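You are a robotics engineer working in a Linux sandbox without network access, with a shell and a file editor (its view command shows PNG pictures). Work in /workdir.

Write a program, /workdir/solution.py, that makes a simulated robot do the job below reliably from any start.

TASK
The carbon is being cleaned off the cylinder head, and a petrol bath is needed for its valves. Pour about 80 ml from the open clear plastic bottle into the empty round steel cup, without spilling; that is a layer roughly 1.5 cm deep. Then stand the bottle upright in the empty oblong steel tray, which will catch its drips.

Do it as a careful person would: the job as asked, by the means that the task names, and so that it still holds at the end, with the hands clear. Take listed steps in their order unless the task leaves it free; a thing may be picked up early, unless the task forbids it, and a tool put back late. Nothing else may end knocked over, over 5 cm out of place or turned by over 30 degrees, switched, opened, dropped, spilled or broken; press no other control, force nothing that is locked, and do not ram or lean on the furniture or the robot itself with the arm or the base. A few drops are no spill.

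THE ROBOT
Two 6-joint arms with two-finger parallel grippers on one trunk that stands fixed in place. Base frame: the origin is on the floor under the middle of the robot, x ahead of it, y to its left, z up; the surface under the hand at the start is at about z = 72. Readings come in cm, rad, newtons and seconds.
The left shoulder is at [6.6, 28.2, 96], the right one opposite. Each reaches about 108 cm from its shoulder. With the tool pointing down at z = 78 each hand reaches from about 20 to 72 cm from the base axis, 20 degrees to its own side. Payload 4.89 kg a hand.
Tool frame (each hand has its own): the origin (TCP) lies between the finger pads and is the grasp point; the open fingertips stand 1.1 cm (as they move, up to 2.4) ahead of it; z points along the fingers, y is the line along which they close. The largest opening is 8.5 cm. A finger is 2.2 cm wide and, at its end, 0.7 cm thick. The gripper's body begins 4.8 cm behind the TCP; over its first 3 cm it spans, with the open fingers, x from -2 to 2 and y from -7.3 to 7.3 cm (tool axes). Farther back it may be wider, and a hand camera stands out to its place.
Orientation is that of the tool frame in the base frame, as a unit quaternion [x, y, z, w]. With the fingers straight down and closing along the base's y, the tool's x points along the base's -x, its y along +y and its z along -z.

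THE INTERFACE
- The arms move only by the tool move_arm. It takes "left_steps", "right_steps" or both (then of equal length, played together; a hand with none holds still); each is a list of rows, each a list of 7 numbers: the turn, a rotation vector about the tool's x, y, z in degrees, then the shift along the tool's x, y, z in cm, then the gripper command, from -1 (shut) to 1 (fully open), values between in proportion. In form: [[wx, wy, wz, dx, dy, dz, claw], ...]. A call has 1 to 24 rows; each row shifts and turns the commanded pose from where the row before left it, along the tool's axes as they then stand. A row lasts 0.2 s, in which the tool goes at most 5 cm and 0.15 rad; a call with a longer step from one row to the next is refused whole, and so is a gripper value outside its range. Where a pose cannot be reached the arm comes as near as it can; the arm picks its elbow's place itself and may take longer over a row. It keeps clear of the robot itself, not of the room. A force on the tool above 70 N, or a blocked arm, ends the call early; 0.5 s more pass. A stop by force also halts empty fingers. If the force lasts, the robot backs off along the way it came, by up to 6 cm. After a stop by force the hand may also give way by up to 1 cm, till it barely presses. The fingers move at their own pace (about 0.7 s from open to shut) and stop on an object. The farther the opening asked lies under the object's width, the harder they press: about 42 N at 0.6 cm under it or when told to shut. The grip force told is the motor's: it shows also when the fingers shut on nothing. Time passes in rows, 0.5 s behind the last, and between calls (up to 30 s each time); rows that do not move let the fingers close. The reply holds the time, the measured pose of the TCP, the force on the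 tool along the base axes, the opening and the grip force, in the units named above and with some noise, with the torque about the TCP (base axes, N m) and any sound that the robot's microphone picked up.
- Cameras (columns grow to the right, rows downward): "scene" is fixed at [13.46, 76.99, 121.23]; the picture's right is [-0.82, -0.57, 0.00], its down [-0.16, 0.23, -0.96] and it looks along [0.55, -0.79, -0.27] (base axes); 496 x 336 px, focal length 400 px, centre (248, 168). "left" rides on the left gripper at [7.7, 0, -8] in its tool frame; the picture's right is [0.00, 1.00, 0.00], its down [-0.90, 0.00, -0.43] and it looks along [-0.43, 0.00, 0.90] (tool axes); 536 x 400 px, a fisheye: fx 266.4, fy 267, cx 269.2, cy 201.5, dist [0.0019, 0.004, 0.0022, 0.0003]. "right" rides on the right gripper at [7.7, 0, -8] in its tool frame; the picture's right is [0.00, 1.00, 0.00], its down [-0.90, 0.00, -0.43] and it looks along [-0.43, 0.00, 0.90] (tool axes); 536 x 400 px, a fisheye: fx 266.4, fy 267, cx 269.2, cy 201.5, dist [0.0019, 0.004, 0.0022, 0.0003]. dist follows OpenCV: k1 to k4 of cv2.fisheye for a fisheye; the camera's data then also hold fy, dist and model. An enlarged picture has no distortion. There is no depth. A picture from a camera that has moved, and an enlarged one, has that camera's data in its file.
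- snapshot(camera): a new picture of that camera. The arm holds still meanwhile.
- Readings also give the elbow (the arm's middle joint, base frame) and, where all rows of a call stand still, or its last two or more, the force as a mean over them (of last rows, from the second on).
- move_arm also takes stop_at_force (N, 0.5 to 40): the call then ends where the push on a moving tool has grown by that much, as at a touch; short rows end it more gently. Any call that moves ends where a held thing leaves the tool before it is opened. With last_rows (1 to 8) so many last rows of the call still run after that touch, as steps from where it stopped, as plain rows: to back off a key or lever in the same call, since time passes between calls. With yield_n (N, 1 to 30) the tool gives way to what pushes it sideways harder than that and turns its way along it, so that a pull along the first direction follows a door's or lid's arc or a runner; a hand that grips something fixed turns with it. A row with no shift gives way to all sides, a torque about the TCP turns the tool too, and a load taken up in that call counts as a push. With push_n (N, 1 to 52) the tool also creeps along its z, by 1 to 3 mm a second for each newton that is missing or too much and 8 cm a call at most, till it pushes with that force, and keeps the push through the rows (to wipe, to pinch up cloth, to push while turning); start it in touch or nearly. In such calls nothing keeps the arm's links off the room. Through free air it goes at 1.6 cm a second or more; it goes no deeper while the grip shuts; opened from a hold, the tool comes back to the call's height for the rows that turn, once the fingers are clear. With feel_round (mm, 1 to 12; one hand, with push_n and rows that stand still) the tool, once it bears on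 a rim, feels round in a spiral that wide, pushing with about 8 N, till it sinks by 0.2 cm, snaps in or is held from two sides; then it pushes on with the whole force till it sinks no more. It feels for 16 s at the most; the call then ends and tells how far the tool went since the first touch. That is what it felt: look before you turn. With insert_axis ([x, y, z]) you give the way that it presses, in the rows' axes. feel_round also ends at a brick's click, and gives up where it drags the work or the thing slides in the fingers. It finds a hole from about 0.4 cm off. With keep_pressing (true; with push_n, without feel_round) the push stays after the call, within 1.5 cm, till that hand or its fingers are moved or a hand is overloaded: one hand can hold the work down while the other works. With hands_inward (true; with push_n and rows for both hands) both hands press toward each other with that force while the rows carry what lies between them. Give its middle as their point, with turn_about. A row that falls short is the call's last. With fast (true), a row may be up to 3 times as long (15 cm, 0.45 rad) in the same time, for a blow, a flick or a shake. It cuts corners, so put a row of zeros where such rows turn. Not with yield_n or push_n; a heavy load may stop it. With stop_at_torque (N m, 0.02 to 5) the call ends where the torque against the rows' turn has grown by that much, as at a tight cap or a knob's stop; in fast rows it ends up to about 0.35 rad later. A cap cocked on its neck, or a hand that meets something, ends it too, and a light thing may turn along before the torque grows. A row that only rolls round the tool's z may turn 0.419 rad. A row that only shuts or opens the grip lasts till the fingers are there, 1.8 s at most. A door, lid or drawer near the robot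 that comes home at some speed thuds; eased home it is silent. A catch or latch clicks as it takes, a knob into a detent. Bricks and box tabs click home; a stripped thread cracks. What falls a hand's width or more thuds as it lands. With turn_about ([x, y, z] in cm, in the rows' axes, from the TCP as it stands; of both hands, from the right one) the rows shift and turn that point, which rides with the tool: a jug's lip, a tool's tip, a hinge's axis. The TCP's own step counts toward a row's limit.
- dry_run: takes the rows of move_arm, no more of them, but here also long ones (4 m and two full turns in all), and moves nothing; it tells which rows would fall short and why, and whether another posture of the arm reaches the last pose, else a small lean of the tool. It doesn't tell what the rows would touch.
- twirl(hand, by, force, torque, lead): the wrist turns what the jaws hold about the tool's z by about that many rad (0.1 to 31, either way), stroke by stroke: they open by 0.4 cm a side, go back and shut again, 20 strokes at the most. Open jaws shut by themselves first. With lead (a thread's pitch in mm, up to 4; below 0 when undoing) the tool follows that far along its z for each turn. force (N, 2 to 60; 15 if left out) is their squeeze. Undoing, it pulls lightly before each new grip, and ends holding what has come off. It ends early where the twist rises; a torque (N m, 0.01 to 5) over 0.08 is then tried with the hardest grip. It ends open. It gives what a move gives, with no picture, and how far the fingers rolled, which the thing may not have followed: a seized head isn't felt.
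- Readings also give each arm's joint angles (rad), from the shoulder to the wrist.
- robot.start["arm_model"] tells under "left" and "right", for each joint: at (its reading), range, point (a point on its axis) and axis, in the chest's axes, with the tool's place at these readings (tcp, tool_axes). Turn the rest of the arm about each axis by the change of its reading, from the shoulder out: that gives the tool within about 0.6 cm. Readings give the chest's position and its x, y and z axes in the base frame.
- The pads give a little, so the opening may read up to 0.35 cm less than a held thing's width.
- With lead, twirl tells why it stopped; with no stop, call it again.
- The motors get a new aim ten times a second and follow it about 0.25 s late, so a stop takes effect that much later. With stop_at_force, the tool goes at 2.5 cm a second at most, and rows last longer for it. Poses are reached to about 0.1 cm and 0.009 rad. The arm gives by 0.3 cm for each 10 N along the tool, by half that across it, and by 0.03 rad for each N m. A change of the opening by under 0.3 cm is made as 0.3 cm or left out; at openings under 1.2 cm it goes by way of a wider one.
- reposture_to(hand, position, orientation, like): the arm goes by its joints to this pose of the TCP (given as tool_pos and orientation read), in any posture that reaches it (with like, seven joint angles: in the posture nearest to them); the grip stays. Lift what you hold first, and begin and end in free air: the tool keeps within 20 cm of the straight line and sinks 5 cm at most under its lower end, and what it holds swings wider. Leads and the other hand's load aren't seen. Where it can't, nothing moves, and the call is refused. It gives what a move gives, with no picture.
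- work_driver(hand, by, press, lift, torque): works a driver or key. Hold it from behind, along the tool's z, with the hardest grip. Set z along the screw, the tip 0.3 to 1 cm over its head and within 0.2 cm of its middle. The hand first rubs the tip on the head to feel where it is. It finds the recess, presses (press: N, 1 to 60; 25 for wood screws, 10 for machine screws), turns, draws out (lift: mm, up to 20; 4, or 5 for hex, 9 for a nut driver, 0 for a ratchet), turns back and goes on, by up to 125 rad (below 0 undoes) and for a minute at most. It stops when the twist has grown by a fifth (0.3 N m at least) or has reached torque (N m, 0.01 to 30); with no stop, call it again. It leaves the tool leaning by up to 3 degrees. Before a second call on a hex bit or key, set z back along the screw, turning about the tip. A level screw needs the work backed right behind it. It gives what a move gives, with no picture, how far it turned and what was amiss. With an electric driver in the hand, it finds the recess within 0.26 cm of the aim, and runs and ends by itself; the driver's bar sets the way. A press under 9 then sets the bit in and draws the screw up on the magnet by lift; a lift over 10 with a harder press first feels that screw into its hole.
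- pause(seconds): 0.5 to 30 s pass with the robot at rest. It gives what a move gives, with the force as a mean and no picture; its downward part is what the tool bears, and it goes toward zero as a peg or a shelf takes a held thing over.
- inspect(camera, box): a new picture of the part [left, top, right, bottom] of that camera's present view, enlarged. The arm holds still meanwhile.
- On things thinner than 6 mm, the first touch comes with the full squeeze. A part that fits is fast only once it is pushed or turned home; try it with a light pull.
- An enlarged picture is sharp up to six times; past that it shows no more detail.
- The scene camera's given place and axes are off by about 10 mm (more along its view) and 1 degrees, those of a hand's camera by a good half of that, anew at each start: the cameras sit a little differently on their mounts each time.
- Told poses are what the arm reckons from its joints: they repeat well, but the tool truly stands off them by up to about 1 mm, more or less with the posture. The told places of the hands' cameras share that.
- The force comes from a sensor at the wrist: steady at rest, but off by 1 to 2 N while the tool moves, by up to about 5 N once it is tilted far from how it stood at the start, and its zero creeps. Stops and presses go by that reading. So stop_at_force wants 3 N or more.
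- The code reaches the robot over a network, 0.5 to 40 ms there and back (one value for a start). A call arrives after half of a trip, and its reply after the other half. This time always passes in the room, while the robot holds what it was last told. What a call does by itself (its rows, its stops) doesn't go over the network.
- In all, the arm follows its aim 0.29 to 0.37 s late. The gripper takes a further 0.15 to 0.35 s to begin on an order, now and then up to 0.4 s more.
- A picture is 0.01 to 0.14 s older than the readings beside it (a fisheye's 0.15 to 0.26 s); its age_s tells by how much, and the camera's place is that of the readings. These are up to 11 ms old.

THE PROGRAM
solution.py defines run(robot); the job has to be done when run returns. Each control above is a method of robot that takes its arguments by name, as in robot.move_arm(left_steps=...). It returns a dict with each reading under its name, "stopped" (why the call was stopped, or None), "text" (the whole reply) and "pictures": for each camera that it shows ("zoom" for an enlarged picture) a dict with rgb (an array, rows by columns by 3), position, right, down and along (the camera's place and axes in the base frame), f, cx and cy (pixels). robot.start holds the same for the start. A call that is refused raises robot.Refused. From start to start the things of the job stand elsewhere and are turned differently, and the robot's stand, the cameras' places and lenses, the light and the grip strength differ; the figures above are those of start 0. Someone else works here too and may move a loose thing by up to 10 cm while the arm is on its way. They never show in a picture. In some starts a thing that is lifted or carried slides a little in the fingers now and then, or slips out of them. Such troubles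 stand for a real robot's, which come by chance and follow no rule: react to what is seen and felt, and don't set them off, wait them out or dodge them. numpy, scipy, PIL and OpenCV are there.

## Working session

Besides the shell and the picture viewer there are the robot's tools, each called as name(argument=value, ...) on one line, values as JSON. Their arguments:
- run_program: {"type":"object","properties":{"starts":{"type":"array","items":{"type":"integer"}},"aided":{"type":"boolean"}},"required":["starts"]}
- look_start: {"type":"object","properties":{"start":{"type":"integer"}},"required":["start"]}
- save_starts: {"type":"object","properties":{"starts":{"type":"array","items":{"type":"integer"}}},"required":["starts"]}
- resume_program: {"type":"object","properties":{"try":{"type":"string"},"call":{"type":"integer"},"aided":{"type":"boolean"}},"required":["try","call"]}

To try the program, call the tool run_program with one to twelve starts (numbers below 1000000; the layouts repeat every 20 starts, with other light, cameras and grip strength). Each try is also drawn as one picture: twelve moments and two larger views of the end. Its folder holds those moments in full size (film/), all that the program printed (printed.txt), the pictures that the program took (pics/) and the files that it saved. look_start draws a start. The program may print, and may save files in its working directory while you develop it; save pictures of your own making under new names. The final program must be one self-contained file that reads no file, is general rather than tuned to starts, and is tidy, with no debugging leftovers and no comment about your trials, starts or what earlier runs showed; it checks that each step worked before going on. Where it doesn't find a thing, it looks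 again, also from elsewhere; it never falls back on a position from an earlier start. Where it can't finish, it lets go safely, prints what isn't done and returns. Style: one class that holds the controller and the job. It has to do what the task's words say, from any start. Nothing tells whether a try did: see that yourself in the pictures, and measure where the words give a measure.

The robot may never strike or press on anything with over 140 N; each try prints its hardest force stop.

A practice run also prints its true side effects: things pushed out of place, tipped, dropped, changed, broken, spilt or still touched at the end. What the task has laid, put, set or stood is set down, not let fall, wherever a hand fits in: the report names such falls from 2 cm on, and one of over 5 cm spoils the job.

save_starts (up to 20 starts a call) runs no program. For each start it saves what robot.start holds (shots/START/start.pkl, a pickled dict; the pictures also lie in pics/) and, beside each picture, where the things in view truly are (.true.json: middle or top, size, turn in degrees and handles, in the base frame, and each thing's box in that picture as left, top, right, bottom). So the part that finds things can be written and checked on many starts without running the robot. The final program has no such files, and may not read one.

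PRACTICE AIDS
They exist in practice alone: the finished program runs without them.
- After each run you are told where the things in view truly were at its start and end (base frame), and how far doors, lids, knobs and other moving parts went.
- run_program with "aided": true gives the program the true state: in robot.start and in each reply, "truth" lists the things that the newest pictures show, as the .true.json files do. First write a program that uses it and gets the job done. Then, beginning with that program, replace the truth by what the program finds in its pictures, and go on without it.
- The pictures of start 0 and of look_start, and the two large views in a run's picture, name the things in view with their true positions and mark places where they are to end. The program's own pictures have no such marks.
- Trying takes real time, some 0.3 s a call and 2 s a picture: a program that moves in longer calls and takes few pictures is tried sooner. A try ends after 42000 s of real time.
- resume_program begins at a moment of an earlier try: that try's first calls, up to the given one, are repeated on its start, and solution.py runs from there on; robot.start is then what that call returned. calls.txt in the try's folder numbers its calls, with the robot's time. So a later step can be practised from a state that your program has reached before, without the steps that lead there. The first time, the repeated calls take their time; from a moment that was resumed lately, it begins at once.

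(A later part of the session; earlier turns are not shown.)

```bash
cd /workdir; ls; ls dev; wc -l dev/p*.py; cat dev/mk.sh; cat dev/p1_head.py
```

```text
__pycache__
dev
pics
runs
shots
solution.py
start0
tab.py
base.py
cam.py
e1.py
e2.py
e3.py
e4.py
kin.py
lib.py
mk.sh
mont.py
p1_head.py
p2_old.py
p2_see.py
p3_plan.py
p4_job.py
p4_old.py
paths.py
w_aided.py
  261 dev/p1_head.py
   52 dev/p2_old.py
  164 dev/p2_see.py
   91 dev/p3_plan.py
  305 dev/p4_job.py
   98 dev/p4_old.py
   52 dev/paths.py
 1023 total
cd /workdir; cat dev/p1_head.py dev/p2_see.py dev/p3_plan.py dev/p4_job.py dev/$1 > solution.py; python3 -m py_compile solution.py
"""Pour a petrol bath from the clear bottle into the steel cup, then stand the bottle in the tray.

The left hand carries the bottle. The right hand's camera looks into the cup and gauges the depth.
Lengths are in cm and angles in degrees, in the base frame unless said otherwise.
"""
from itertools import product

import cv2
import numpy as np
from scipy.ndimage import gaussian_filter1d
from scipy.optimize import least_squares
from scipy.spatial.transform import Rotation

UP = np.array([0.0, 0.0, 1.0])
LEVEL = np.eye(3)[:2]
BENCH = 72.0
WORK_AREA = ((18.0, -55.0), (82.0, 55.0))

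# The things of the job.
CUP_HEIGHT, CUP_OUTER, CUP_RIM, CUP_INNER = 7.5, 4.6, 4.45, 4.35
CUP_DEPTH, CUP_TAPER = 7.2, 0.025
TRAY_HEIGHT, TRAY_FLOOR, TRAY_HALF, TRAY_CORNER, TRAY_WALL = 4.2, 0.3, (15.1, 9.6), 3.5, 2.1
BOTTLE_HEIGHT, BOTTLE_WIDTH, RING_HEIGHT, RING_RADIUS, MOUTH_RADIUS = 20.0, 6.25, 18.3, 1.42, 1.25
BOTTLE_PROFILE = ([0.0, 14.2, 18.3, 20.0], [3.1, 3.1, 1.35, 1.25])
BLUE, GREEN = (-0.38, -0.72, 0.95), (-0.5, 1.0, -0.5)
BATH_DEPTH, BATH_ML = 1.45, 80.0

# The hand and its grip on the bottle.
CAMERA_PLACE = np.array([7.7, 0.0, -8.0])
WRIST_LENGTH = 24.2
GRIP_HEIGHT, GRIP_PITCH = 13.0, 20.0
WRIST_UP = np.array([0.0, 0.3, 1.6, 0.0, -1.57, 0.0])
MOVING_JOINTS = [0, 1, 3, 4, 5, 6]
CARRY_PLACE = np.array([55.0, 32.0, 116.5])
READY_HEIGHT, READY_TILT, FIRST_TILT, LAST_TILT = 10.0, 55.0, 80.0, 112.0
ATTEMPTS = 10


class PetrolBath:
    """The controller and the job. A step that cannot be done raises RuntimeError."""

    def __init__(self, robot):
        self.robot = robot
        self.state = robot.start
        self.aim = {hand: self.pose(hand) for hand in ("left", "right")}
        self.claw = {"left": 1.0, "right": 1.0}
        self.arms = {hand: self.read_arm(hand) for hand in ("left", "right")}
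        self.camera_shift = None    # the left camera's true seat less its told one, in the tool's frame
        self.cup = None             # the middle of its rim
        self.tray = None            # the middle of its rim, and its heading
        self.held = None            # the bottle's ring and axis, in the tool's frame
        self.pinch = None           # the point of that axis between the pads
        self.rim = None             # the cup's rim as the right camera sees it
        self.floor = None           # the cup's floor, below that rim
        self.depth = 0.0            # of the petrol in the cup
        self.near_bottle = False
        self.in_tray = False

    # ---------------------------------------------------------------- geometry

    @staticmethod
    def unit(vector):
        return np.asarray(vector, float) / np.linalg.norm(vector, axis=-1, keepdims=True)

    @staticmethod
    def level(heading):
        """Horizontal unit vectors for one or more headings."""
        angle = np.radians(heading)
        return np.stack([np.cos(angle), np.sin(angle), np.zeros_like(angle)], -1)

    @staticmethod
    def heading_of(vector):
        return float(np.degrees(np.arctan2(vector[1], vector[0])))

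    @staticmethod
    def turn(axis, angle):
        return Rotation.from_rotvec(np.asarray(axis, float) * np.radians(angle)).as_matrix()

    def tool_axes(self, heading, pitch, roll=0.0):
        """Fingers along the heading, pitched down; with no roll the camera is on top."""
        ahead = self.level(heading)
        upright = np.column_stack([UP, np.cross(ahead, UP), ahead])
        return self.turn(np.cross(UP, ahead), pitch) @ upright @ self.turn(UP, roll)

    def bearing(self, point):
        """The heading from the left shoulder to a point."""
        return self.heading_of(point - self.arms["left"]["point"][0])

    def across(self, axis):
        """Two unit vectors square to an axis and to each other."""
        first = self.unit(np.cross(axis, [0.0, 1.0, 0.0]))
        return np.array([first, np.cross(axis, first)])

    # -------------------------------------------------------------- kinematics

    def read_arm(self, hand):
        model = self.state["arm_model"][hand]
        chest = np.array(self.state["chest position"])
        arm = {key: np.array(model[key], float)[MOVING_JOINTS] for key in ("at", "range", "point", "axis")}
        arm["point"] += chest
        arm["tcp"] = np.array(model["tcp"]) + chest
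        arm["tool"] = Rotation.from_matrix(np.array(model["tool_axes"]).T).as_matrix()
        return arm

    def forward(self, hand, joints):
        """Tool pose, and a point and the axis of each joint, at these joint angles."""
        arm = self.arms[hand]
        turns = Rotation.from_rotvec(arm["axis"] * (joints - arm["at"])[:, None]).as_matrix()
        axes, shift, points, directions = np.eye(3), np.zeros(3), [], []
        for point, axis, turn in zip(arm["point"], arm["axis"], turns):
            points.append(axes @ point + shift)
            directions.append(axes @ axis)
            shift = shift + axes @ (point - turn @ point)
            axes = axes @ turn
        return axes @ arm["tcp"] + shift, axes @ arm["tool"], np.array(points), np.array(directions)

    def inverse(self, hand, pose, joints):
        """Joint angles near the given ones that reach the pose, or None."""
        for _ in range(30):
            place, axes, points, directions = self.forward(hand, joints)
            error = np.r_[pose[0] - place, 30 * Rotation.from_matrix(pose[1] @ axes.T).as_rotvec()]
            if np.linalg.norm(error) < 0.05:
                return joints
            jacobian = np.vstack([np.cross(directions, place - points).T, 30 * directions.T])
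            step = np.linalg.solve(jacobian.T @ jacobian + 0.5 * np.eye(6), jacobian.T @ error)
            joints = joints + step * min(1.0, 0.4 / np.abs(step).max())
        return None

    def links(self, hand, joints):
        """Points along the middle of the upper arm, and of the forearm, wrist and hand."""
        place, axes, points, _ = self.forward(hand, joints)
        upper = np.linspace(points[1], points[2] + points[1] - points[0], 7)
        lower = np.vstack([np.linspace(points[2], points[3], 7), points[4],
                           np.linspace(place - (WRIST_LENGTH + 2) * axes[:, 2], place, 6),
                           place + axes @ CAMERA_PLACE])
        return upper, lower

    @staticmethod
    def gap(first, second):
        return np.linalg.norm(first[:, None] - second[None], axis=2).min()

    def room(self, hand, joints):
        """How far a posture is from joint stops, singular wrists and the robot's own body, in rad."""
        arm = self.arms[hand]
        upper, lower = self.links(hand, joints)
        wrist = lower[6:]
        pedestal = np.linspace(arm["point"][0] - 16 * UP, arm["point"][0], 4)
        mast = np.linspace([0, 0, 80], [0, 0, 170], 15)
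        beam = np.hypot(np.maximum(wrist[:, 0] - 19, 0), np.maximum(wrist[:, 2] - 80, 0)).min()
        body = min(self.gap(wrist, upper) - 11, self.gap(wrist, pedestal) - 13, self.gap(lower, mast) - 9, beam - 6)
        stops = min((joints - arm["range"][:, 0]).min(), (arm["range"][:, 1] - joints).min())
        return min(stops, abs(joints[4]) - 0.3, 2.8 - abs(joints[4]), joints[2] - 0.2, body / 20)

    # ------------------------------------------------------------------ motion

    def pose(self, hand):
        return (np.array(self.state[hand + "_tool_pos"], float),
                Rotation.from_quat(self.state[hand + "_orientation"]).as_matrix())

    def joints(self, hand):
        return np.array(self.state[hand + "_joint angles"], float)[MOVING_JOINTS]

    def rows_through(self, hand, poses, cm, degrees):
        """Rows that lead from the commanded pose through the poses in straight legs."""
        place, axes = self.aim[hand]
        rows = []
        for next_place, next_axes in poses:
            shift = np.asarray(next_place, float) - place
            turn = Rotation.from_matrix(axes.T @ next_axes).as_rotvec(degrees=True)
            count = int(np.ceil(max(np.linalg.norm(shift) / cm, np.linalg.norm(turn) / degrees, 0.1)))
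            shares = np.array([0.3, 0.7] + [1.0] * (count - 2) + [0.7, 0.3] if count > 3 else [1.0] * count)
            for share in shares / shares.sum():
                rows.append([*(turn * share), *(axes.T @ shift * share), self.claw[hand]])
                axes = axes @ self.turn(turn, share)
            place = place + shift
        return [[float(value) for value in row] for row in rows]

    def move(self, hand, *poses, cm=4.0, degrees=7.0, touch=None):
        """Move through the poses. Tells whether the hand got there without being stopped."""
        rows = self.rows_through(hand, poses, cm, degrees)
        options = {} if touch is None else {"stop_at_force": touch}
        for first in range(0, len(rows), 24):
            self.state = self.robot.move_arm(**{hand + "_steps": rows[first:first + 24]}, **options)
            if self.state["stopped"] or "out of reach" in self.state["text"]:
                self.aim[hand] = self.pose(hand)
                return False
        self.aim[hand] = (np.asarray(poses[-1][0], float), poses[-1][1])
        return True

    def travel(self, hand, *poses, **pace):
        """A move through free air, which has to arrive."""
        if not self.move(hand, *poses, **pace):
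            raise RuntimeError(f"the {hand} hand did not get there ({self.state['stopped'] or 'out of reach'})")

    def shifted(self, hand, shift):
        return self.aim[hand][0] + shift, self.aim[hand][1]

    def set_claw(self, claw):
        self.claw["left"] = claw
        if not self.move("left", self.aim["left"]):
            self.move("left", self.aim["left"])

    def wait(self, seconds):
        self.state = self.robot.pause(seconds=seconds)

    def raise_wrist(self, pose):
        """Bring the left arm into the posture that carries its wrist above the hand."""
        self.state = self.robot.reposture_to(
            hand="left", position=[float(value) for value in pose[0]],
            orientation=[float(value) for value in Rotation.from_matrix(pose[1]).as_quat()],
            like=[float(value) for value in np.insert(WRIST_UP, 2, 0.0)])
        self.aim["left"] = self.pose("left")
        if self.state["stopped"] or self.joints("left")[4] > 0:
            raise RuntimeError("the left wrist did not turn over")

    # ---------------------------------------------------------------- pictures

    def look(self, hand, box=None):
        """A picture of a hand's camera, enlarged if a box is given, with its place corrected."""
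        if box is None:
            picture = dict(self.robot.snapshot(camera=hand)["pictures"][hand])
        else:
            picture = dict(self.robot.inspect(camera=hand, box=box)["pictures"]["zoom"])
        if hand == "left" and self.camera_shift is not None:
            picture["position"] = picture["position"] + self.pose(hand)[1] @ self.camera_shift
        return picture

    def look_closely(self, hand, point, radius):
        """An enlarged picture of what lies within the radius of the point."""
        first = self.robot.start["pictures"][hand]
        start_place = np.array(self.robot.start[hand + "_tool_pos"])
        start_axes = Rotation.from_quat(self.robot.start[hand + "_orientation"]).as_matrix()
        place, axes = self.pose(hand)
        as_at_start = start_place + start_axes @ axes.T @ (point - place)
        half = int(np.clip(first["f"] * radius / np.linalg.norm(as_at_start - first["position"]), 45, 180))
        size = np.array(first["rgb"].shape[1::-1])
        column, row = np.clip(self.project(first, as_at_start), half, size - half).astype(int).tolist()
        return self.look(hand, [column - half, row - half, column + half, row + half])

    @staticmethod
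    def project(picture, points):
        offset = points - picture["position"]
        x, y, z = offset @ picture["right"], offset @ picture["down"], offset @ picture["along"]
        if picture.get("model") == "fisheye":
            off_axis = np.hypot(x, y) + 1e-9
            angle = np.arctan2(off_axis, z)
            scale = angle * np.polyval([*picture["dist"][::-1], 1.0], angle ** 2) / off_axis
        else:
            scale = 1 / np.maximum(z, 1e-3)
        return np.stack([picture["cx"] + picture["f"] * x * scale,
                         picture["cy"] + picture.get("fy", picture["f"]) * y * scale], -1)

    def sample(self, picture, image, points):
        """The image's values where a grid of points shows in the picture."""
        pixels = self.project(picture, points).astype(np.float32)
        return cv2.remap(image, pixels[..., 0], pixels[..., 1], cv2.INTER_LINEAR, borderMode=cv2.BORDER_REPLICATE)

    @staticmethod
    def brightness(picture):
        return np.log(picture["rgb"].astype(np.float32).mean(2) + 10)
```

```bash
cd /workdir; cat dev/p2_see.py
```

```text
    @staticmethod
    def tint(picture, weights):
        """A colour cue that does not depend on the exposure: weights on the logarithms of red, green and blue."""
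        return np.log(picture["rgb"].astype(np.float32) + 15) @ np.array(weights, np.float32)

    def edge_field(self, picture, image, region, height, step):
        """The directions of the picture's edges, as doubled angles, laid on a level plane.

        A region is its lowest and its highest corner. Returns the plane's points and the field.
        """
        x, y = np.meshgrid(*(np.arange(low, high, step) for low, high in zip(*region)))
        points = np.stack([x, y, np.full_like(x, height)], -1)
        flat = cv2.GaussianBlur(self.sample(picture, image, points), (0, 0), 0.8)
        slope = cv2.Sobel(flat, cv2.CV_32F, 1, 0) / 8 + 1j * cv2.Sobel(flat, cv2.CV_32F, 0, 1) / 8
        return points, slope ** 2 / (np.abs(slope) ** 2 + 0.02 ** 2) * self.in_view(picture, points)

    def in_view(self, picture, points):
        pixels = self.project(picture, points)
        return ((pixels > 1) & (pixels < np.array(picture["rgb"].shape[1::-1]) - 2)).all(-1)

    @staticmethod
    def match_outline(field, step, outside, thickness):
        """How well the edges follow an outline, for each place of its middle.

        The function `outside` gives the signed distance from the outline.
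        """
        extent = next(n for n in range(1, 200) if outside(np.array([[n, 0], [0, n], [n, n]]) * step).min() > 4 * thickness)
        distance = outside(np.stack(np.meshgrid(*[np.arange(-extent, extent + 1) * step] * 2), -1))
        weight = np.exp(-0.5 * (distance / thickness) ** 2)
        kernel = weight / weight.sum() * np.exp(2j * np.arctan2(*np.gradient(distance)))
        return sum(cv2.filter2D(part(field), -1, part(kernel), borderType=cv2.BORDER_CONSTANT)
                   for part in (np.real, np.imag))

    @staticmethod
    def peak(points, score):
        return float(score.max()), points[np.unravel_index(score.argmax(), score.shape)]

    def match_circle(self, picture, image, region, height, radius, step):
        points, field = self.edge_field(picture, image, region, height, step)
        return points, self.match_outline(field, step, lambda xy: np.linalg.norm(xy, axis=-1) - radius, 0.2)

    def best_cup(self, picture, region):
        """Score and middle of the rim of the best match for the cup's rim and foot."""
        image = self.brightness(picture)
        points, rim = self.match_circle(picture, image, region, BENCH + CUP_HEIGHT, CUP_RIM, 0.2)
        _, foot = self.match_circle(picture, image, region, BENCH, CUP_INNER, 0.2)
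        return self.peak(points, 0.65 * rim + 0.35 * foot)

    def best_tray(self, picture, region):
        """Score, middle of the rim and heading of the best match for the tray's rim and floor."""
        image, matches = self.brightness(picture), []
        points, rim = self.edge_field(picture, image, region, BENCH + TRAY_HEIGHT, 0.3)
        _, floor = self.edge_field(picture, image, region, BENCH + TRAY_FLOOR, 0.3)
        for heading in np.arange(-90.0, 90.0, 3.0):
            score = (0.6 * self.match_outline(rim, 0.3, lambda xy: self.outside_tray(xy, heading), 0.4)
                     + 0.4 * self.match_outline(floor, 0.3, lambda xy: self.outside_tray(xy, heading) + TRAY_WALL, 0.4))
            matches.append((*self.peak(points, score), heading))
        return max(matches, key=lambda match: match[0])

    def outside_tray(self, offsets, heading):
        """How far points lie outside the tray's rim, given their offsets from its middle."""
        local = offsets[..., :2] @ self.level(np.array([heading, heading + 90]))[:, :2].T
        beyond = np.abs(local) - TRAY_HALF + TRAY_CORNER
        return np.linalg.norm(np.maximum(beyond, 0), axis=-1) + np.minimum(beyond.max(-1), 0) - TRAY_CORNER

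    def bottle_score(self, picture, rings):
        """How much a standing bottle shows under each of these rings: a blue arc over a greener body."""
        toward = self.unit((picture["position"] - rings) * [1, 1, 0])
        frames = np.stack([toward, np.cross(UP, toward), np.broadcast_to(UP, toward.shape)], 1)

        def contrast(image, inside, *outsides):
            values = [self.sample(picture, image, rings[:, None] + points @ frames) for points in (inside, *outsides)]
            return values[0] - np.max(values[1:], axis=0)

        arc = RING_RADIUS * self.level(np.linspace(-75, 75, 7))
        aside = 0.45 * (arc / RING_RADIUS - UP)
        ring = contrast(self.tint(picture, BLUE), arc, arc + aside, arc - aside)
        heights = np.repeat([15.5, 14.0, 12.0, 10.0, 8.0], 2)[:, None]
        sides = np.tile([[0, 1, 0], [0, -1, 0]], (5, 1))
        outline = (heights - RING_HEIGHT) * UP + np.interp(heights, *BOTTLE_PROFILE) * sides
        body = contrast(cv2.GaussianBlur(self.tint(picture, GREEN), (0, 0), 1.2),
                        outline - 0.6 * sides, outline + 0.7 * sides)
        return (np.tanh(ring / 0.06).mean(1) + np.tanh(body / 0.025).mean(1)) / 2

    def ring_candidates(self, picture):
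        """Places at any distance where the ring of a standing bottle may be."""
        ahead = self.level(self.heading_of(picture["along"]) + np.arange(-55, 55, 0.25))
        dips = np.radians(np.arange(5, 70, 0.2))[:, None, None]
        rays = np.cos(dips) * ahead - np.sin(dips) * UP
        blue = cv2.GaussianBlur(self.sample(picture, self.tint(picture, BLUE), picture["position"] + rays), (7, 3), 0)
        ridge = blue - np.maximum(np.roll(blue, 5, 0), np.roll(blue, -5, 0))
        ridge *= ridge >= np.maximum(np.roll(ridge, 1, 0), np.roll(ridge, -1, 0))
        ridge *= self.in_view(picture, picture["position"] + rays)
        rows, columns = np.unravel_index(np.argsort(-ridge, axis=None)[:1300], ridge.shape)
        distances = np.geomspace(11.0, 70.0, 24)[:, None, None]
        rings = (picture["position"] + distances * rays[rows, columns] + RING_RADIUS * ahead[columns]).reshape(-1, 3)
        scores, found = self.bottle_score(picture, rings) * (rings[:, 2] > BENCH + RING_HEIGHT - 4), []
        while len(found) < 3 and scores.max() > 0.5:
            best = rings[scores.argmax()]
            found.append(best)
            scores[np.linalg.norm(np.cross(rings - best, self.unit(best - picture["position"])), axis=1) < 3.0] = -1
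        return found

    def fit_oval(self, picture, image, middle, radii, spans, profile):
        """Fit an oval of known radius vectors to the places where a filter across it answers most strongly.

        Returns its middle and the share of its length that lies on such places.
        """
        angles = np.arange(0, 360, 5.0)
        around, tangents = self.level(angles)[:, :2] @ radii, self.level(angles + 90)[:, :2] @ radii
        for span in spans:
            offsets = np.arange(-span - 0.4, span + 0.41, 0.02)
            rays = middle + around - picture["position"]
            outward = self.unit(np.cross(rays, tangents))
            points = picture["position"] + rays[:, None] + outward[:, None] * offsets[:, None]
            answer = profile(self.sample(picture, image, points))[:, 20:-20]
            planes = self.unit(np.cross(rays + outward * offsets[20 + answer.argmax(1), None], tangents))
            fit = least_squares(lambda trial: ((trial + around - picture["position"]) * planes).sum(1),
                                middle, loss="cauchy", f_scale=span / 6)
            middle = fit.x
        return middle, float(np.mean(np.abs(fit.fun) < 0.08))

    def fit_rim(self, picture, guess, spans=(1.5, 0.8, 0.4, 0.4)):
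        """The cup's rim, by its inner edge: it is brighter than the wall below it."""
        return self.fit_oval(picture, self.brightness(picture), guess, CUP_INNER * LEVEL, spans,
                             lambda values: gaussian_filter1d(values, 2.0, order=1))

    def fit_ring(self, picture, guess, shape=LEVEL):
        """The ring on the bottle's neck, as a band that is bluer than both its sides."""
        def band(values):
            values = gaussian_filter1d(values, 3.0)
            return values - np.maximum(np.roll(values, 13, 1), np.roll(values, -13, 1))

        return self.fit_oval(picture, self.tint(picture, BLUE), guess, RING_RADIUS * shape, (0.8, 0.5, 0.3, 0.3), band)

    # ------------------------------------------------------------------- gauge

    def unroll_wall(self, picture, rim):
        """The cup's far wall laid flat, and the depth below the rim of each of its rows."""
        depths = np.arange(3.0, 8.2, 0.02)
        around = self.level(self.heading_of(rim - picture["position"]) + np.linspace(-40, 40, 96))
        points = rim + (CUP_INNER - CUP_TAPER * depths)[:, None, None] * around - depths[:, None, None] * UP
        return self.sample(picture, picture["rgb"].astype(np.float32), points), depths

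    def floor_depth(self, picture, rim):
        """How far below the rim the wall of the empty cup meets its brighter floor."""
        wall, depths = self.unroll_wall(picture, rim)
        bands = np.log(wall.mean(2) + 10).reshape(len(depths), 8, -1).mean(2)
        rise = np.clip(gaussian_filter1d(bands, 3, axis=0, order=1), 0, None)
        rise = (rise / (rise.max(0) + 0.005)).mean(1) * (np.abs(depths - CUP_DEPTH) < 0.6)
        return float(depths[gaussian_filter1d(rise, 2).argmax()])

    def bath_depth(self, picture, rim, floor):
        """Depth of the green petrol on the cup's far wall."""
        wall, depths = self.unroll_wall(picture, rim)
        wall = cv2.GaussianBlur(wall[depths < floor], (0, 0), 1.5)
        green = (wall[..., 1] - (wall[..., 0] + wall[..., 2]) / 2) / (wall.mean(2) + 5)
        green = np.median(green.reshape(len(wall), 8, -1), axis=2)
        green -= np.median(green[:70], axis=0)
        wet = np.clip(green / 0.03 - 1, -1, 1)
        from_floor = np.vstack([np.zeros(8), np.cumsum(wet[::-1], axis=0)])
        return float(np.sort(from_floor.argmax(0))[1:-1].mean() * (depths[1] - depths[0]))
```

```bash
cd /workdir; cat dev/p3_plan.py
```

```text
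    # ---------------------------------------------------------------- planning

    def grasp_pose(self, ring):
        return ring - (RING_HEIGHT - GRIP_HEIGHT) * UP, self.tool_axes(self.bearing(ring), GRIP_PITCH)

    def bottle_points(self):
        """Points on the held bottle's skin, in the tool's frame."""
        ring, axis = self.held
        heights = np.r_[np.arange(0, 14), np.arange(14, BOTTLE_HEIGHT + 0.1, 0.5)]
        radii = np.interp(heights, *BOTTLE_PROFILE) + 0.1
        around = self.level(np.arange(0, 360, 22.5))[:, :2] @ self.across(axis)
        middles = ring + (heights - RING_HEIGHT)[:, None] * axis
        return (middles[:, None] + radii[:, None, None] * around).reshape(-1, 3)

    def hand_points(self):
        """Points on the hull of the fingers, knuckles, body and camera, in the tool's frame."""
        fingers = [(x, y, z) for x in (-1.2, 1.2) for y in (-4.6, 4.6) for z in (2.2, 0, -2)]
        knuckles = [(x, side * y, z) for x in (-2, 2) for side in (-1, 1)
                    for y, z in ((5.5, -2.5), (6.8, -4), (6.8, -6), (6.5, -8), (3, -5))]
        body = [5.2 * out + z * UP for out in self.level(np.arange(0, 360, 30)) for z in range(-8, -31, -4)]
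        camera = [(x, y, z) for x in (6.2, 10.2) for y in (-2, 2) for z in (-7.3, -11.3)]
        return np.vstack([fingers, knuckles, body, camera])

    def upright_axes(self, heading):
        """Tool axes along the heading that hold the bottle upright."""
        axis = self.held[1]
        return self.tool_axes(heading, np.degrees(np.arctan2(-axis[2], axis[0])))

    def pouring_pose(self, way, tilt, extra_height=0.0):
        """The pose that holds the lip as low over the cup as hand and bottle allow.

        A way is the heading toward which the bottle tips, and the hand's heading counted from that.
        """
        ring, bottle_axis = self.held
        ahead = self.level(way[0])
        axes = self.turn(np.cross(UP, ahead), tilt) @ self.upright_axes(way[0] + way[1])
        axis = axes @ bottle_axis
        lip = axes @ ring + (BOTTLE_HEIGHT - RING_HEIGHT) * axis + MOUTH_RADIUS * self.unit(axis * axis[2] - UP)
        place = self.cup - 1.6 * ahead - lip
        points = place + np.vstack([self.bottle_points(), self.hand_points()]) @ axes.T
        outside = np.linalg.norm((points - self.cup)[:, :2], axis=1) - CUP_OUTER - 1.0
        floor = np.maximum(self.cup[2] + 1.2 - 3 * np.maximum(outside, 0), BENCH + 3.0)
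        over_tray = self.outside_tray(points - self.tray[0], self.tray[1]) < 2.5
        floor[over_tray] = np.maximum(floor[over_tray], BENCH + TRAY_HEIGHT + 1.2)
        return place + UP * ((floor - points[:, 2]).max() + extra_height), axes

    def choose_way(self):
        """The way of pouring that leaves the arm most room and reaches no farther out than the cup."""
        best, best_room = None, 0.0
        for heading in np.arange(-135.0, -20.0, 10.0):
            foot = self.cup - (BOTTLE_HEIGHT + 1) * self.level(heading)
            if foot[0] > max(self.cup[0] + 2.0, 57.0) or not -95 < heading - self.bearing(self.cup) < -15:
                continue
            for hand_heading in (30.0, 40.0, 50.0, 60.0):
                joints, room = WRIST_UP, 0.45 + hand_heading / 1000
                for tilt in (READY_TILT, 85.0, LAST_TILT):
                    joints = self.inverse("left", self.pouring_pose((heading, hand_heading), tilt), joints)
                    room = -1.0 if joints is None or joints[4] > 0 else min(room, self.room("left", joints))
                    if room <= best_room:
                        break
                else:
                    best, best_room = (heading, hand_heading), room
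        if best is None:
            raise RuntimeError("the cup stands where the arm cannot pour into it")
        return best

    def choose_watch(self, way):
        """A pose of the right hand that sees the cup's far wall down to its floor, clear of the left arm."""
        joints, left_arm = WRIST_UP, []
        for tilt, extra_height in ((READY_TILT, READY_HEIGHT), (READY_TILT, 0.0), (85.0, 0.0), (LAST_TILT, 0.0)):
            joints = self.inverse("left", self.pouring_pose(way, tilt, extra_height), joints)
            left_arm += self.links("left", joints)
        left_arm = np.vstack(left_arm)
        best, best_room = None, 0.0
        for heading in np.arange(60.0, 151.0, 10.0):
            target = self.cup + CUP_INNER * self.level(heading) - CUP_DEPTH * UP
            camera = target - 34.0 * self.level(heading) + 42.5 * UP
            axes = self.tool_axes(heading, 72.0, 180.0)
            pose = camera - axes @ CAMERA_PLACE, axes
            joints = self.inverse("right", pose, self.arms["right"]["at"])
            if joints is None or pose[0][0] > max(self.cup[0] + 6.0, 62.0):
                continue
            room = min(self.room("right", joints),
                       (self.gap(np.vstack(self.links("right", joints)), left_arm) - 12.5) / 15,
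                       (self.gap(np.linspace(camera, target, 50), left_arm) - 3.0) / 10)
            if room > best_room:
                best, best_room = pose, room
        if best is None:
            raise RuntimeError("there is no place from which to watch the cup")
        return best
```

```bash
cd /workdir; cat dev/p4_job.py
```

```text
    # ----------------------------------------------------------------- finding

    def survey(self):
        """Pictures of the bench: from where the hands are, then from other places."""
        yield self.look("right")
        yield self.look("left")
        for x, y, heading in ((42.0, -12.0, 0.0), (48.0, -8.0, 80.0), (55.0, -25.0, 30.0), (40.0, -35.0, 0.0)):
            self.move("right", ([x, y, 122.0], self.tool_axes(heading, 90.0, 180.0)))
            yield self.look("right")

    def find_cup(self):
        for picture in self.survey():
            score, place = self.best_cup(picture, WORK_AREA)
            if score > 0.55:
                return place
        raise RuntimeError("the cup is not to be seen")

    def find_tray(self):
        for picture in self.survey():
            score, middle, heading = self.best_tray(picture, WORK_AREA)
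            if score > 0.45:
                return middle, heading
        raise RuntimeError("the tray is not to be seen")

    def sight_ring(self, picture):
        """The ring of the standing bottle, or None if the picture does not show it."""
        for guess in self.ring_candidates(picture):
            ring, share = self.fit_ring(picture, guess)
            if share > 0.65 and self.bottle_score(picture, ring[None])[0] > 0.6:
                return ring
        return None

    def find_bottle(self):
        """The ring of the standing bottle, looked for from where the left hand is, then from other places."""
        views = ((62.0, 25.0, 120.0, -10.0, 20.0), (66.0, 15.0, 124.0, 0.0, 25.0),
                 (50.0, 15.0, 118.0, -50.0, 35.0), (48.0, 30.0, 118.0, 0.0, 45.0))
        for view in (None, *views):
            if view is not None:
                self.move("left", (np.array(view[:3]), self.tool_axes(*view[3:])))
            for guess in self.ring_candidates(self.look("left")):
                ring = self.sight_ring(self.look_closely("left", guess - 4 * UP, 9.0))
                if ring is not None:
                    return ring
        raise RuntimeError("no standing bottle is to be seen")

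    def calibrate_on(self, ring):
        """Sight the ring with the hand turned three ways, which gives its place and the camera's true seat."""
        equations, sightings = [], []
        for yaw, roll in ((28.0, 60.0), (-6.0, -70.0), (0.0, 0.0)):
            axes = self.tool_axes(self.bearing(ring) + yaw, GRIP_PITCH, roll)
            self.travel("left", (ring - 13.0 * axes[:, 2], axes), degrees=8.0)
            seen = self.sight_ring(self.look_closely("left", ring - 3 * UP, 9.0))
            if seen is None:
                raise RuntimeError("the bottle is no longer where it stood")
            equations.append(np.hstack([np.eye(3), -self.pose("left")[1]]))
            sightings.append(seen)
        equations, sightings = np.vstack(equations), np.concatenate(sightings)
        solution = np.linalg.lstsq(equations, sightings, rcond=None)[0]
        if np.abs(equations @ solution - sightings).max() > 0.35 or np.linalg.norm(solution[3:]) > 4.0:
            raise RuntimeError("the sightings of the bottle do not agree")
        self.camera_shift = solution[3:]
        return solution[:3]

    # ---------------------------------------------------------------- the grip

    def holding(self):
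        return self.claw["left"] < 0 and self.state["left_grip_width"] > 1.5

    def grip_is_sound(self):
        """Whether the fingers are still on the bottle's body, with the bottle near the way it was taken."""
        ring, axis = self.held
        return ring @ axis > 3.3 and 0.0 < np.degrees(np.arctan2(-axis[2], axis[0])) < 45.0

    def check_hold(self):
        """Look at the ring of the held bottle and follow it. Tells whether the bottle sits as it did."""
        if not self.holding():
            raise RuntimeError("the bottle is not in the hand")
        picture, (place, axes), (ring, axis) = self.look("left"), self.pose("left"), self.held
        squeezed = np.array([0.0, min(self.state["left_grip_width"] / BOTTLE_WIDTH, 1.0), 0.0])
        for slide, swing in product((0.0, 1.0, 2.0, 3.0), (0.0, 10.0, -10.0, 20.0, 30.0)):
            turn = self.turn([0.0, 1.0, 0.0], swing)
            guess = self.pinch + turn @ (ring - slide * axis - self.pinch)
            shape = np.array([np.cross([0.0, 1.0, 0.0], turn @ axis), squeezed]) @ axes.T
            seen, share = self.fit_ring(picture, place + axes @ guess, shape)
            seen = axes.T @ (seen - place)
            if share > 0.62 and abs(seen[1]) < 0.6:
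                if np.linalg.norm(seen - ring) < 0.6:
                    return True
                seen[1] = 0.0
                self.held = seen, self.unit(seen - self.pinch) if seen @ axis > 2.5 else axis
                return False
        return True

    def pick_bottle(self, ring):
        if self.camera_shift is None:
            ring = self.calibrate_on(ring)
        place, axes = self.grasp_pose(ring)
        self.travel("left", (place - 9.0 * axes[:, 2], axes))
        seen = self.sight_ring(self.look("left"))
        if seen is None or np.linalg.norm(seen - ring) > 2.5:
            raise RuntimeError("the bottle is no longer where it stood")
        ring = seen if np.linalg.norm(seen - ring) > 0.5 else ring
        place, axes = self.grasp_pose(ring)
        self.travel("left", (place - 8.0 * axes[:, 2], axes), (place, axes), cm=0.5, touch=6.0)
        seen, share = self.fit_ring(self.look("left"), ring)
        if share < 0.6 or np.linalg.norm(seen - ring) > 0.9:
            raise RuntimeError("the bottle is not between the fingers")
        ring, axis = axes.T @ (seen - place) * [1, 0, 1], axes.T @ UP
        self.held, self.pinch = (ring, axis), ring - (ring @ axis) * axis
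        self.set_claw(-1.0)
        self.check_hold()
        heading = self.heading_of(axes[:, 2])
        lifted = place + 12.5 * UP - 1.5 * self.level(heading), self.tool_axes(heading, GRIP_PITCH - 12.0)
        self.travel("left", (place + 2.5 * UP, axes), lifted, cm=1.5)
        self.check_hold()

    def let_go(self):
        """Open the left hand and draw it back from whatever stands between its fingers."""
        self.set_claw(1.0)
        back = -11.0 * self.aim["left"][1][:, 2]
        self.move("left", self.shifted("left", back), self.shifted("left", back + 9.0 * UP), cm=1.5)

    def carry_home(self):
        """Bring the bottle upright to a free place high over the bench."""
        place, axes = self.aim["left"]
        upright = self.upright_axes(-15.0)
        self.travel("left", (place + max(CARRY_PLACE[2] - 8.0 - place[2], 0.0) * UP, axes), (CARRY_PLACE, upright),
                    cm=3.0, degrees=5.0)
        self.check_hold()

    # ---------------------------------------------------------------- the pour

    def line_up(self):
        """Bring the bottle over the cup and the right hand's camera to its watch. Returns the way of pouring."""
        self.cup = self.find_cup()
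        for _ in range(4):
            planned, way = self.cup, self.choose_way()
            self.travel("right", self.choose_watch(way))
            self.travel("left", self.pouring_pose(way, READY_TILT, READY_HEIGHT), cm=2.5, degrees=5.0)
            steady = self.check_hold()
            score, place = self.best_cup(self.look("left"), (planned[:2] - 17, planned[:2] + 17))
            if score < 0.5:
                raise RuntimeError("the cup is no longer where it stood")
            self.cup = place
            if steady and np.linalg.norm(place - planned) < 1.5:
                return way
        raise RuntimeError("the bottle did not come to rest over the cup")

    def set_gauge(self):
        """Find the cup's rim, and its floor while that is still dry, in the right hand's enlarged picture."""
        picture = self.look_closely("right", self.cup - 2 * UP, 8.0)
        rim, share = self.fit_rim(picture, self.best_cup(picture, (self.cup[:2] - 8, self.cup[:2] + 8))[1])
        if share < 0.55 or np.linalg.norm(rim - self.cup) > 5.0:
            raise RuntimeError("the cup's rim does not show")
        self.rim = rim
        if self.floor is None:
            self.floor = self.floor_depth(picture, rim)

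    def read_gauge(self):
        picture = self.look_closely("right", self.rim - 2 * UP, 7.0)
        rim, share = self.fit_rim(picture, self.rim, (0.4, 0.4))
        if share < 0.35 or np.linalg.norm(np.cross(rim - self.rim, picture["along"])) > 0.4:
            raise RuntimeError("the cup has moved")
        return self.bath_depth(picture, self.rim, self.floor)

    def tip(self, way, tilt):
        """Tip the bottle little by little, from this tilt on, till the bath is nearly full. Returns the last tilt."""
        readings, trend = [self.depth] * 2, [(self.state["clock"], self.depth)]
        self.travel("left", self.pouring_pose(way, FIRST_TILT), self.pouring_pose(way, tilt), cm=1.0, degrees=2.5)
        for _ in range(70):
            readings.append(self.read_gauge())
            depth = self.depth = float(np.median(readings[-3:]))
            trend.append((self.state["clock"], depth))
            then, earlier = trend[-4:][0]
            rate = max(depth - earlier, 0.0) / max(self.state["clock"] - then, 1.0)
            if depth + 1.5 * max(rate, 0.04) > BATH_DEPTH or not self.check_hold():
                break
            if max(readings[-2:]) < 0.1:
                step = 3.0 if tilt < 88.0 else 1.0
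            else:
                step = 0.0 if rate > 0.07 else 0.35 if rate > 0.03 or depth > BATH_DEPTH - 0.4 else 0.7
            tilt = min(tilt + step, LAST_TILT)
            self.travel("left", self.pouring_pose(way, tilt), cm=1.0, degrees=3.1)
        return tilt

    def pour(self):
        way = self.line_up()
        self.set_gauge()
        self.travel("left", self.pouring_pose(way, READY_TILT + 10), self.pouring_pose(way, 72.0), cm=1.2, degrees=2.5)
        try:
            tilt = FIRST_TILT
            for _ in range(6):
                self.check_hold()
                if not self.grip_is_sound():
                    raise RuntimeError("the bottle has slid in the fingers")
                held, tilt = self.held, self.tip(way, tilt)
                self.travel("left", self.pouring_pose(way, FIRST_TILT), cm=1.5, degrees=6.0)
                self.wait(3.0)
                self.depth = self.read_gauge()
                if self.bath_is_full():
                    return
                if tilt >= LAST_TILT:
                    break
                tilt = max(tilt - (0.0 if held is self.held else 5.0), FIRST_TILT)
            raise RuntimeError("no more petrol comes from the bottle")
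        finally:
            self.move("left", self.pouring_pose(way, FIRST_TILT), self.pouring_pose(way, READY_TILT + 10),
                      self.pouring_pose(way, READY_TILT, READY_HEIGHT), cm=2.0, degrees=5.0)

    def bath_is_full(self):
        return self.depth > BATH_DEPTH - 0.11

    # ---------------------------------------------------------------- the tray

    def stands_in_tray(self, foot):
        middle, heading = self.tray
        return self.outside_tray(foot - middle, heading) < -TRAY_WALL - 2.0 and abs(foot[2] - BENCH - TRAY_FLOOR) < 1.2

    def held_foot(self):
        place, axes = self.pose("left")
        return place + axes @ (self.held[0] - RING_HEIGHT * self.held[1])

    def standing_pose(self, height):
        """The pose that holds the bottle upright at this height over the middle of the tray's floor."""
        middle = self.tray[0]
        axes = self.upright_axes(self.bearing(middle) + 10.0)
        foot = middle + (TRAY_FLOOR - TRAY_HEIGHT + height) * UP
        return foot - axes @ (self.held[0] - RING_HEIGHT * self.held[1]), axes

    def stand_in_tray(self):
        self.move("right", ([42.0, self.tray[0][1] - 28.0, 120.0], self.tool_axes(0.0, 90.0, 180.0)))
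        self.check_hold()
        self.tray = self.find_tray()
        self.travel("left", self.standing_pose(16.0), cm=3.0, degrees=5.0)
        self.check_hold()
        self.tray = self.find_tray()
        self.travel("left", self.standing_pose(12.0), self.standing_pose(6.0), cm=1.5, degrees=3.0)
        self.check_hold()
        self.travel("left", self.standing_pose(1.5), cm=0.5, touch=8.0)
        for _ in range(3):
            touched = not self.move("left", self.standing_pose(-1.2), cm=0.2, touch=3.5)
            if touched and self.held_foot()[2] < BENCH + TRAY_FLOOR + 0.7:
                break
        self.check_hold()
        self.tray = self.find_tray()
        if not self.stands_in_tray(self.held_foot()):
            raise RuntimeError("the bottle did not come down on the tray's floor")
        self.let_go()

    # ----------------------------------------------------------------- the job

    def advance(self, may_pour):
        """Take the job on from where it stands. Tells whether nothing is left to try."""
        if self.tray is None:
            self.cup, self.tray = self.find_cup(), self.find_tray()
        if self.joints("left")[4] > 0:
            self.move("right", ([42.0, -25.0, 122.0], self.tool_axes(0.0, 90.0, 180.0)))
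            self.raise_wrist((np.array([62.0, 25.0, 120.0]), self.tool_axes(-10.0, GRIP_PITCH)))
        wants_petrol = may_pour and not self.bath_is_full()
        if not self.holding():
            if self.claw["left"] < 0 or self.near_bottle:
                self.let_go()
            self.near_bottle = False
            ring = self.find_bottle()
            self.in_tray = self.stands_in_tray(ring - RING_HEIGHT * UP)
            if self.in_tray and not wants_petrol:
                return True
            self.in_tray, self.near_bottle = False, True
            self.pick_bottle(ring)
            self.near_bottle = False
        self.carry_home()
        if wants_petrol and self.grip_is_sound():
            self.pour()
        self.stand_in_tray()
        return False

    def run(self):
        for attempt in range(ATTEMPTS):
            try:
                if self.advance(may_pour=attempt < ATTEMPTS - 3):
                    break
            except (RuntimeError, self.robot.Refused) as trouble:
                print(f"Trouble: {trouble}.")
        self.finish()

    def finish(self):
        """Leave the hands empty and clear, and tell how the job stands."""
        try:
            if self.holding():
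                self.carry_home()
                self.move("left", self.shifted("left", (BENCH - 1.0 - self.held_foot()[2]) * UP), cm=0.4, touch=4.0)
            if self.claw["left"] < 0 or self.near_bottle:
                self.let_go()
            self.move("left", self.shifted("left", max(112.0 - self.aim["left"][0][2], 0.0) * UP))
        except (RuntimeError, self.robot.Refused) as trouble:
            print(f"Trouble: {trouble}.")
        print(f"The cup holds about {self.depth / BATH_DEPTH * BATH_ML:.0f} ml, {self.depth:.2f} cm deep.")
        if not self.bath_is_full():
            print("Not done: the petrol bath is not poured in full.")
        print("The bottle stands in the tray." if self.in_tray else "Not done: the bottle does not stand in the tray.")


def run(robot):
    PetrolBath(robot).run()
```

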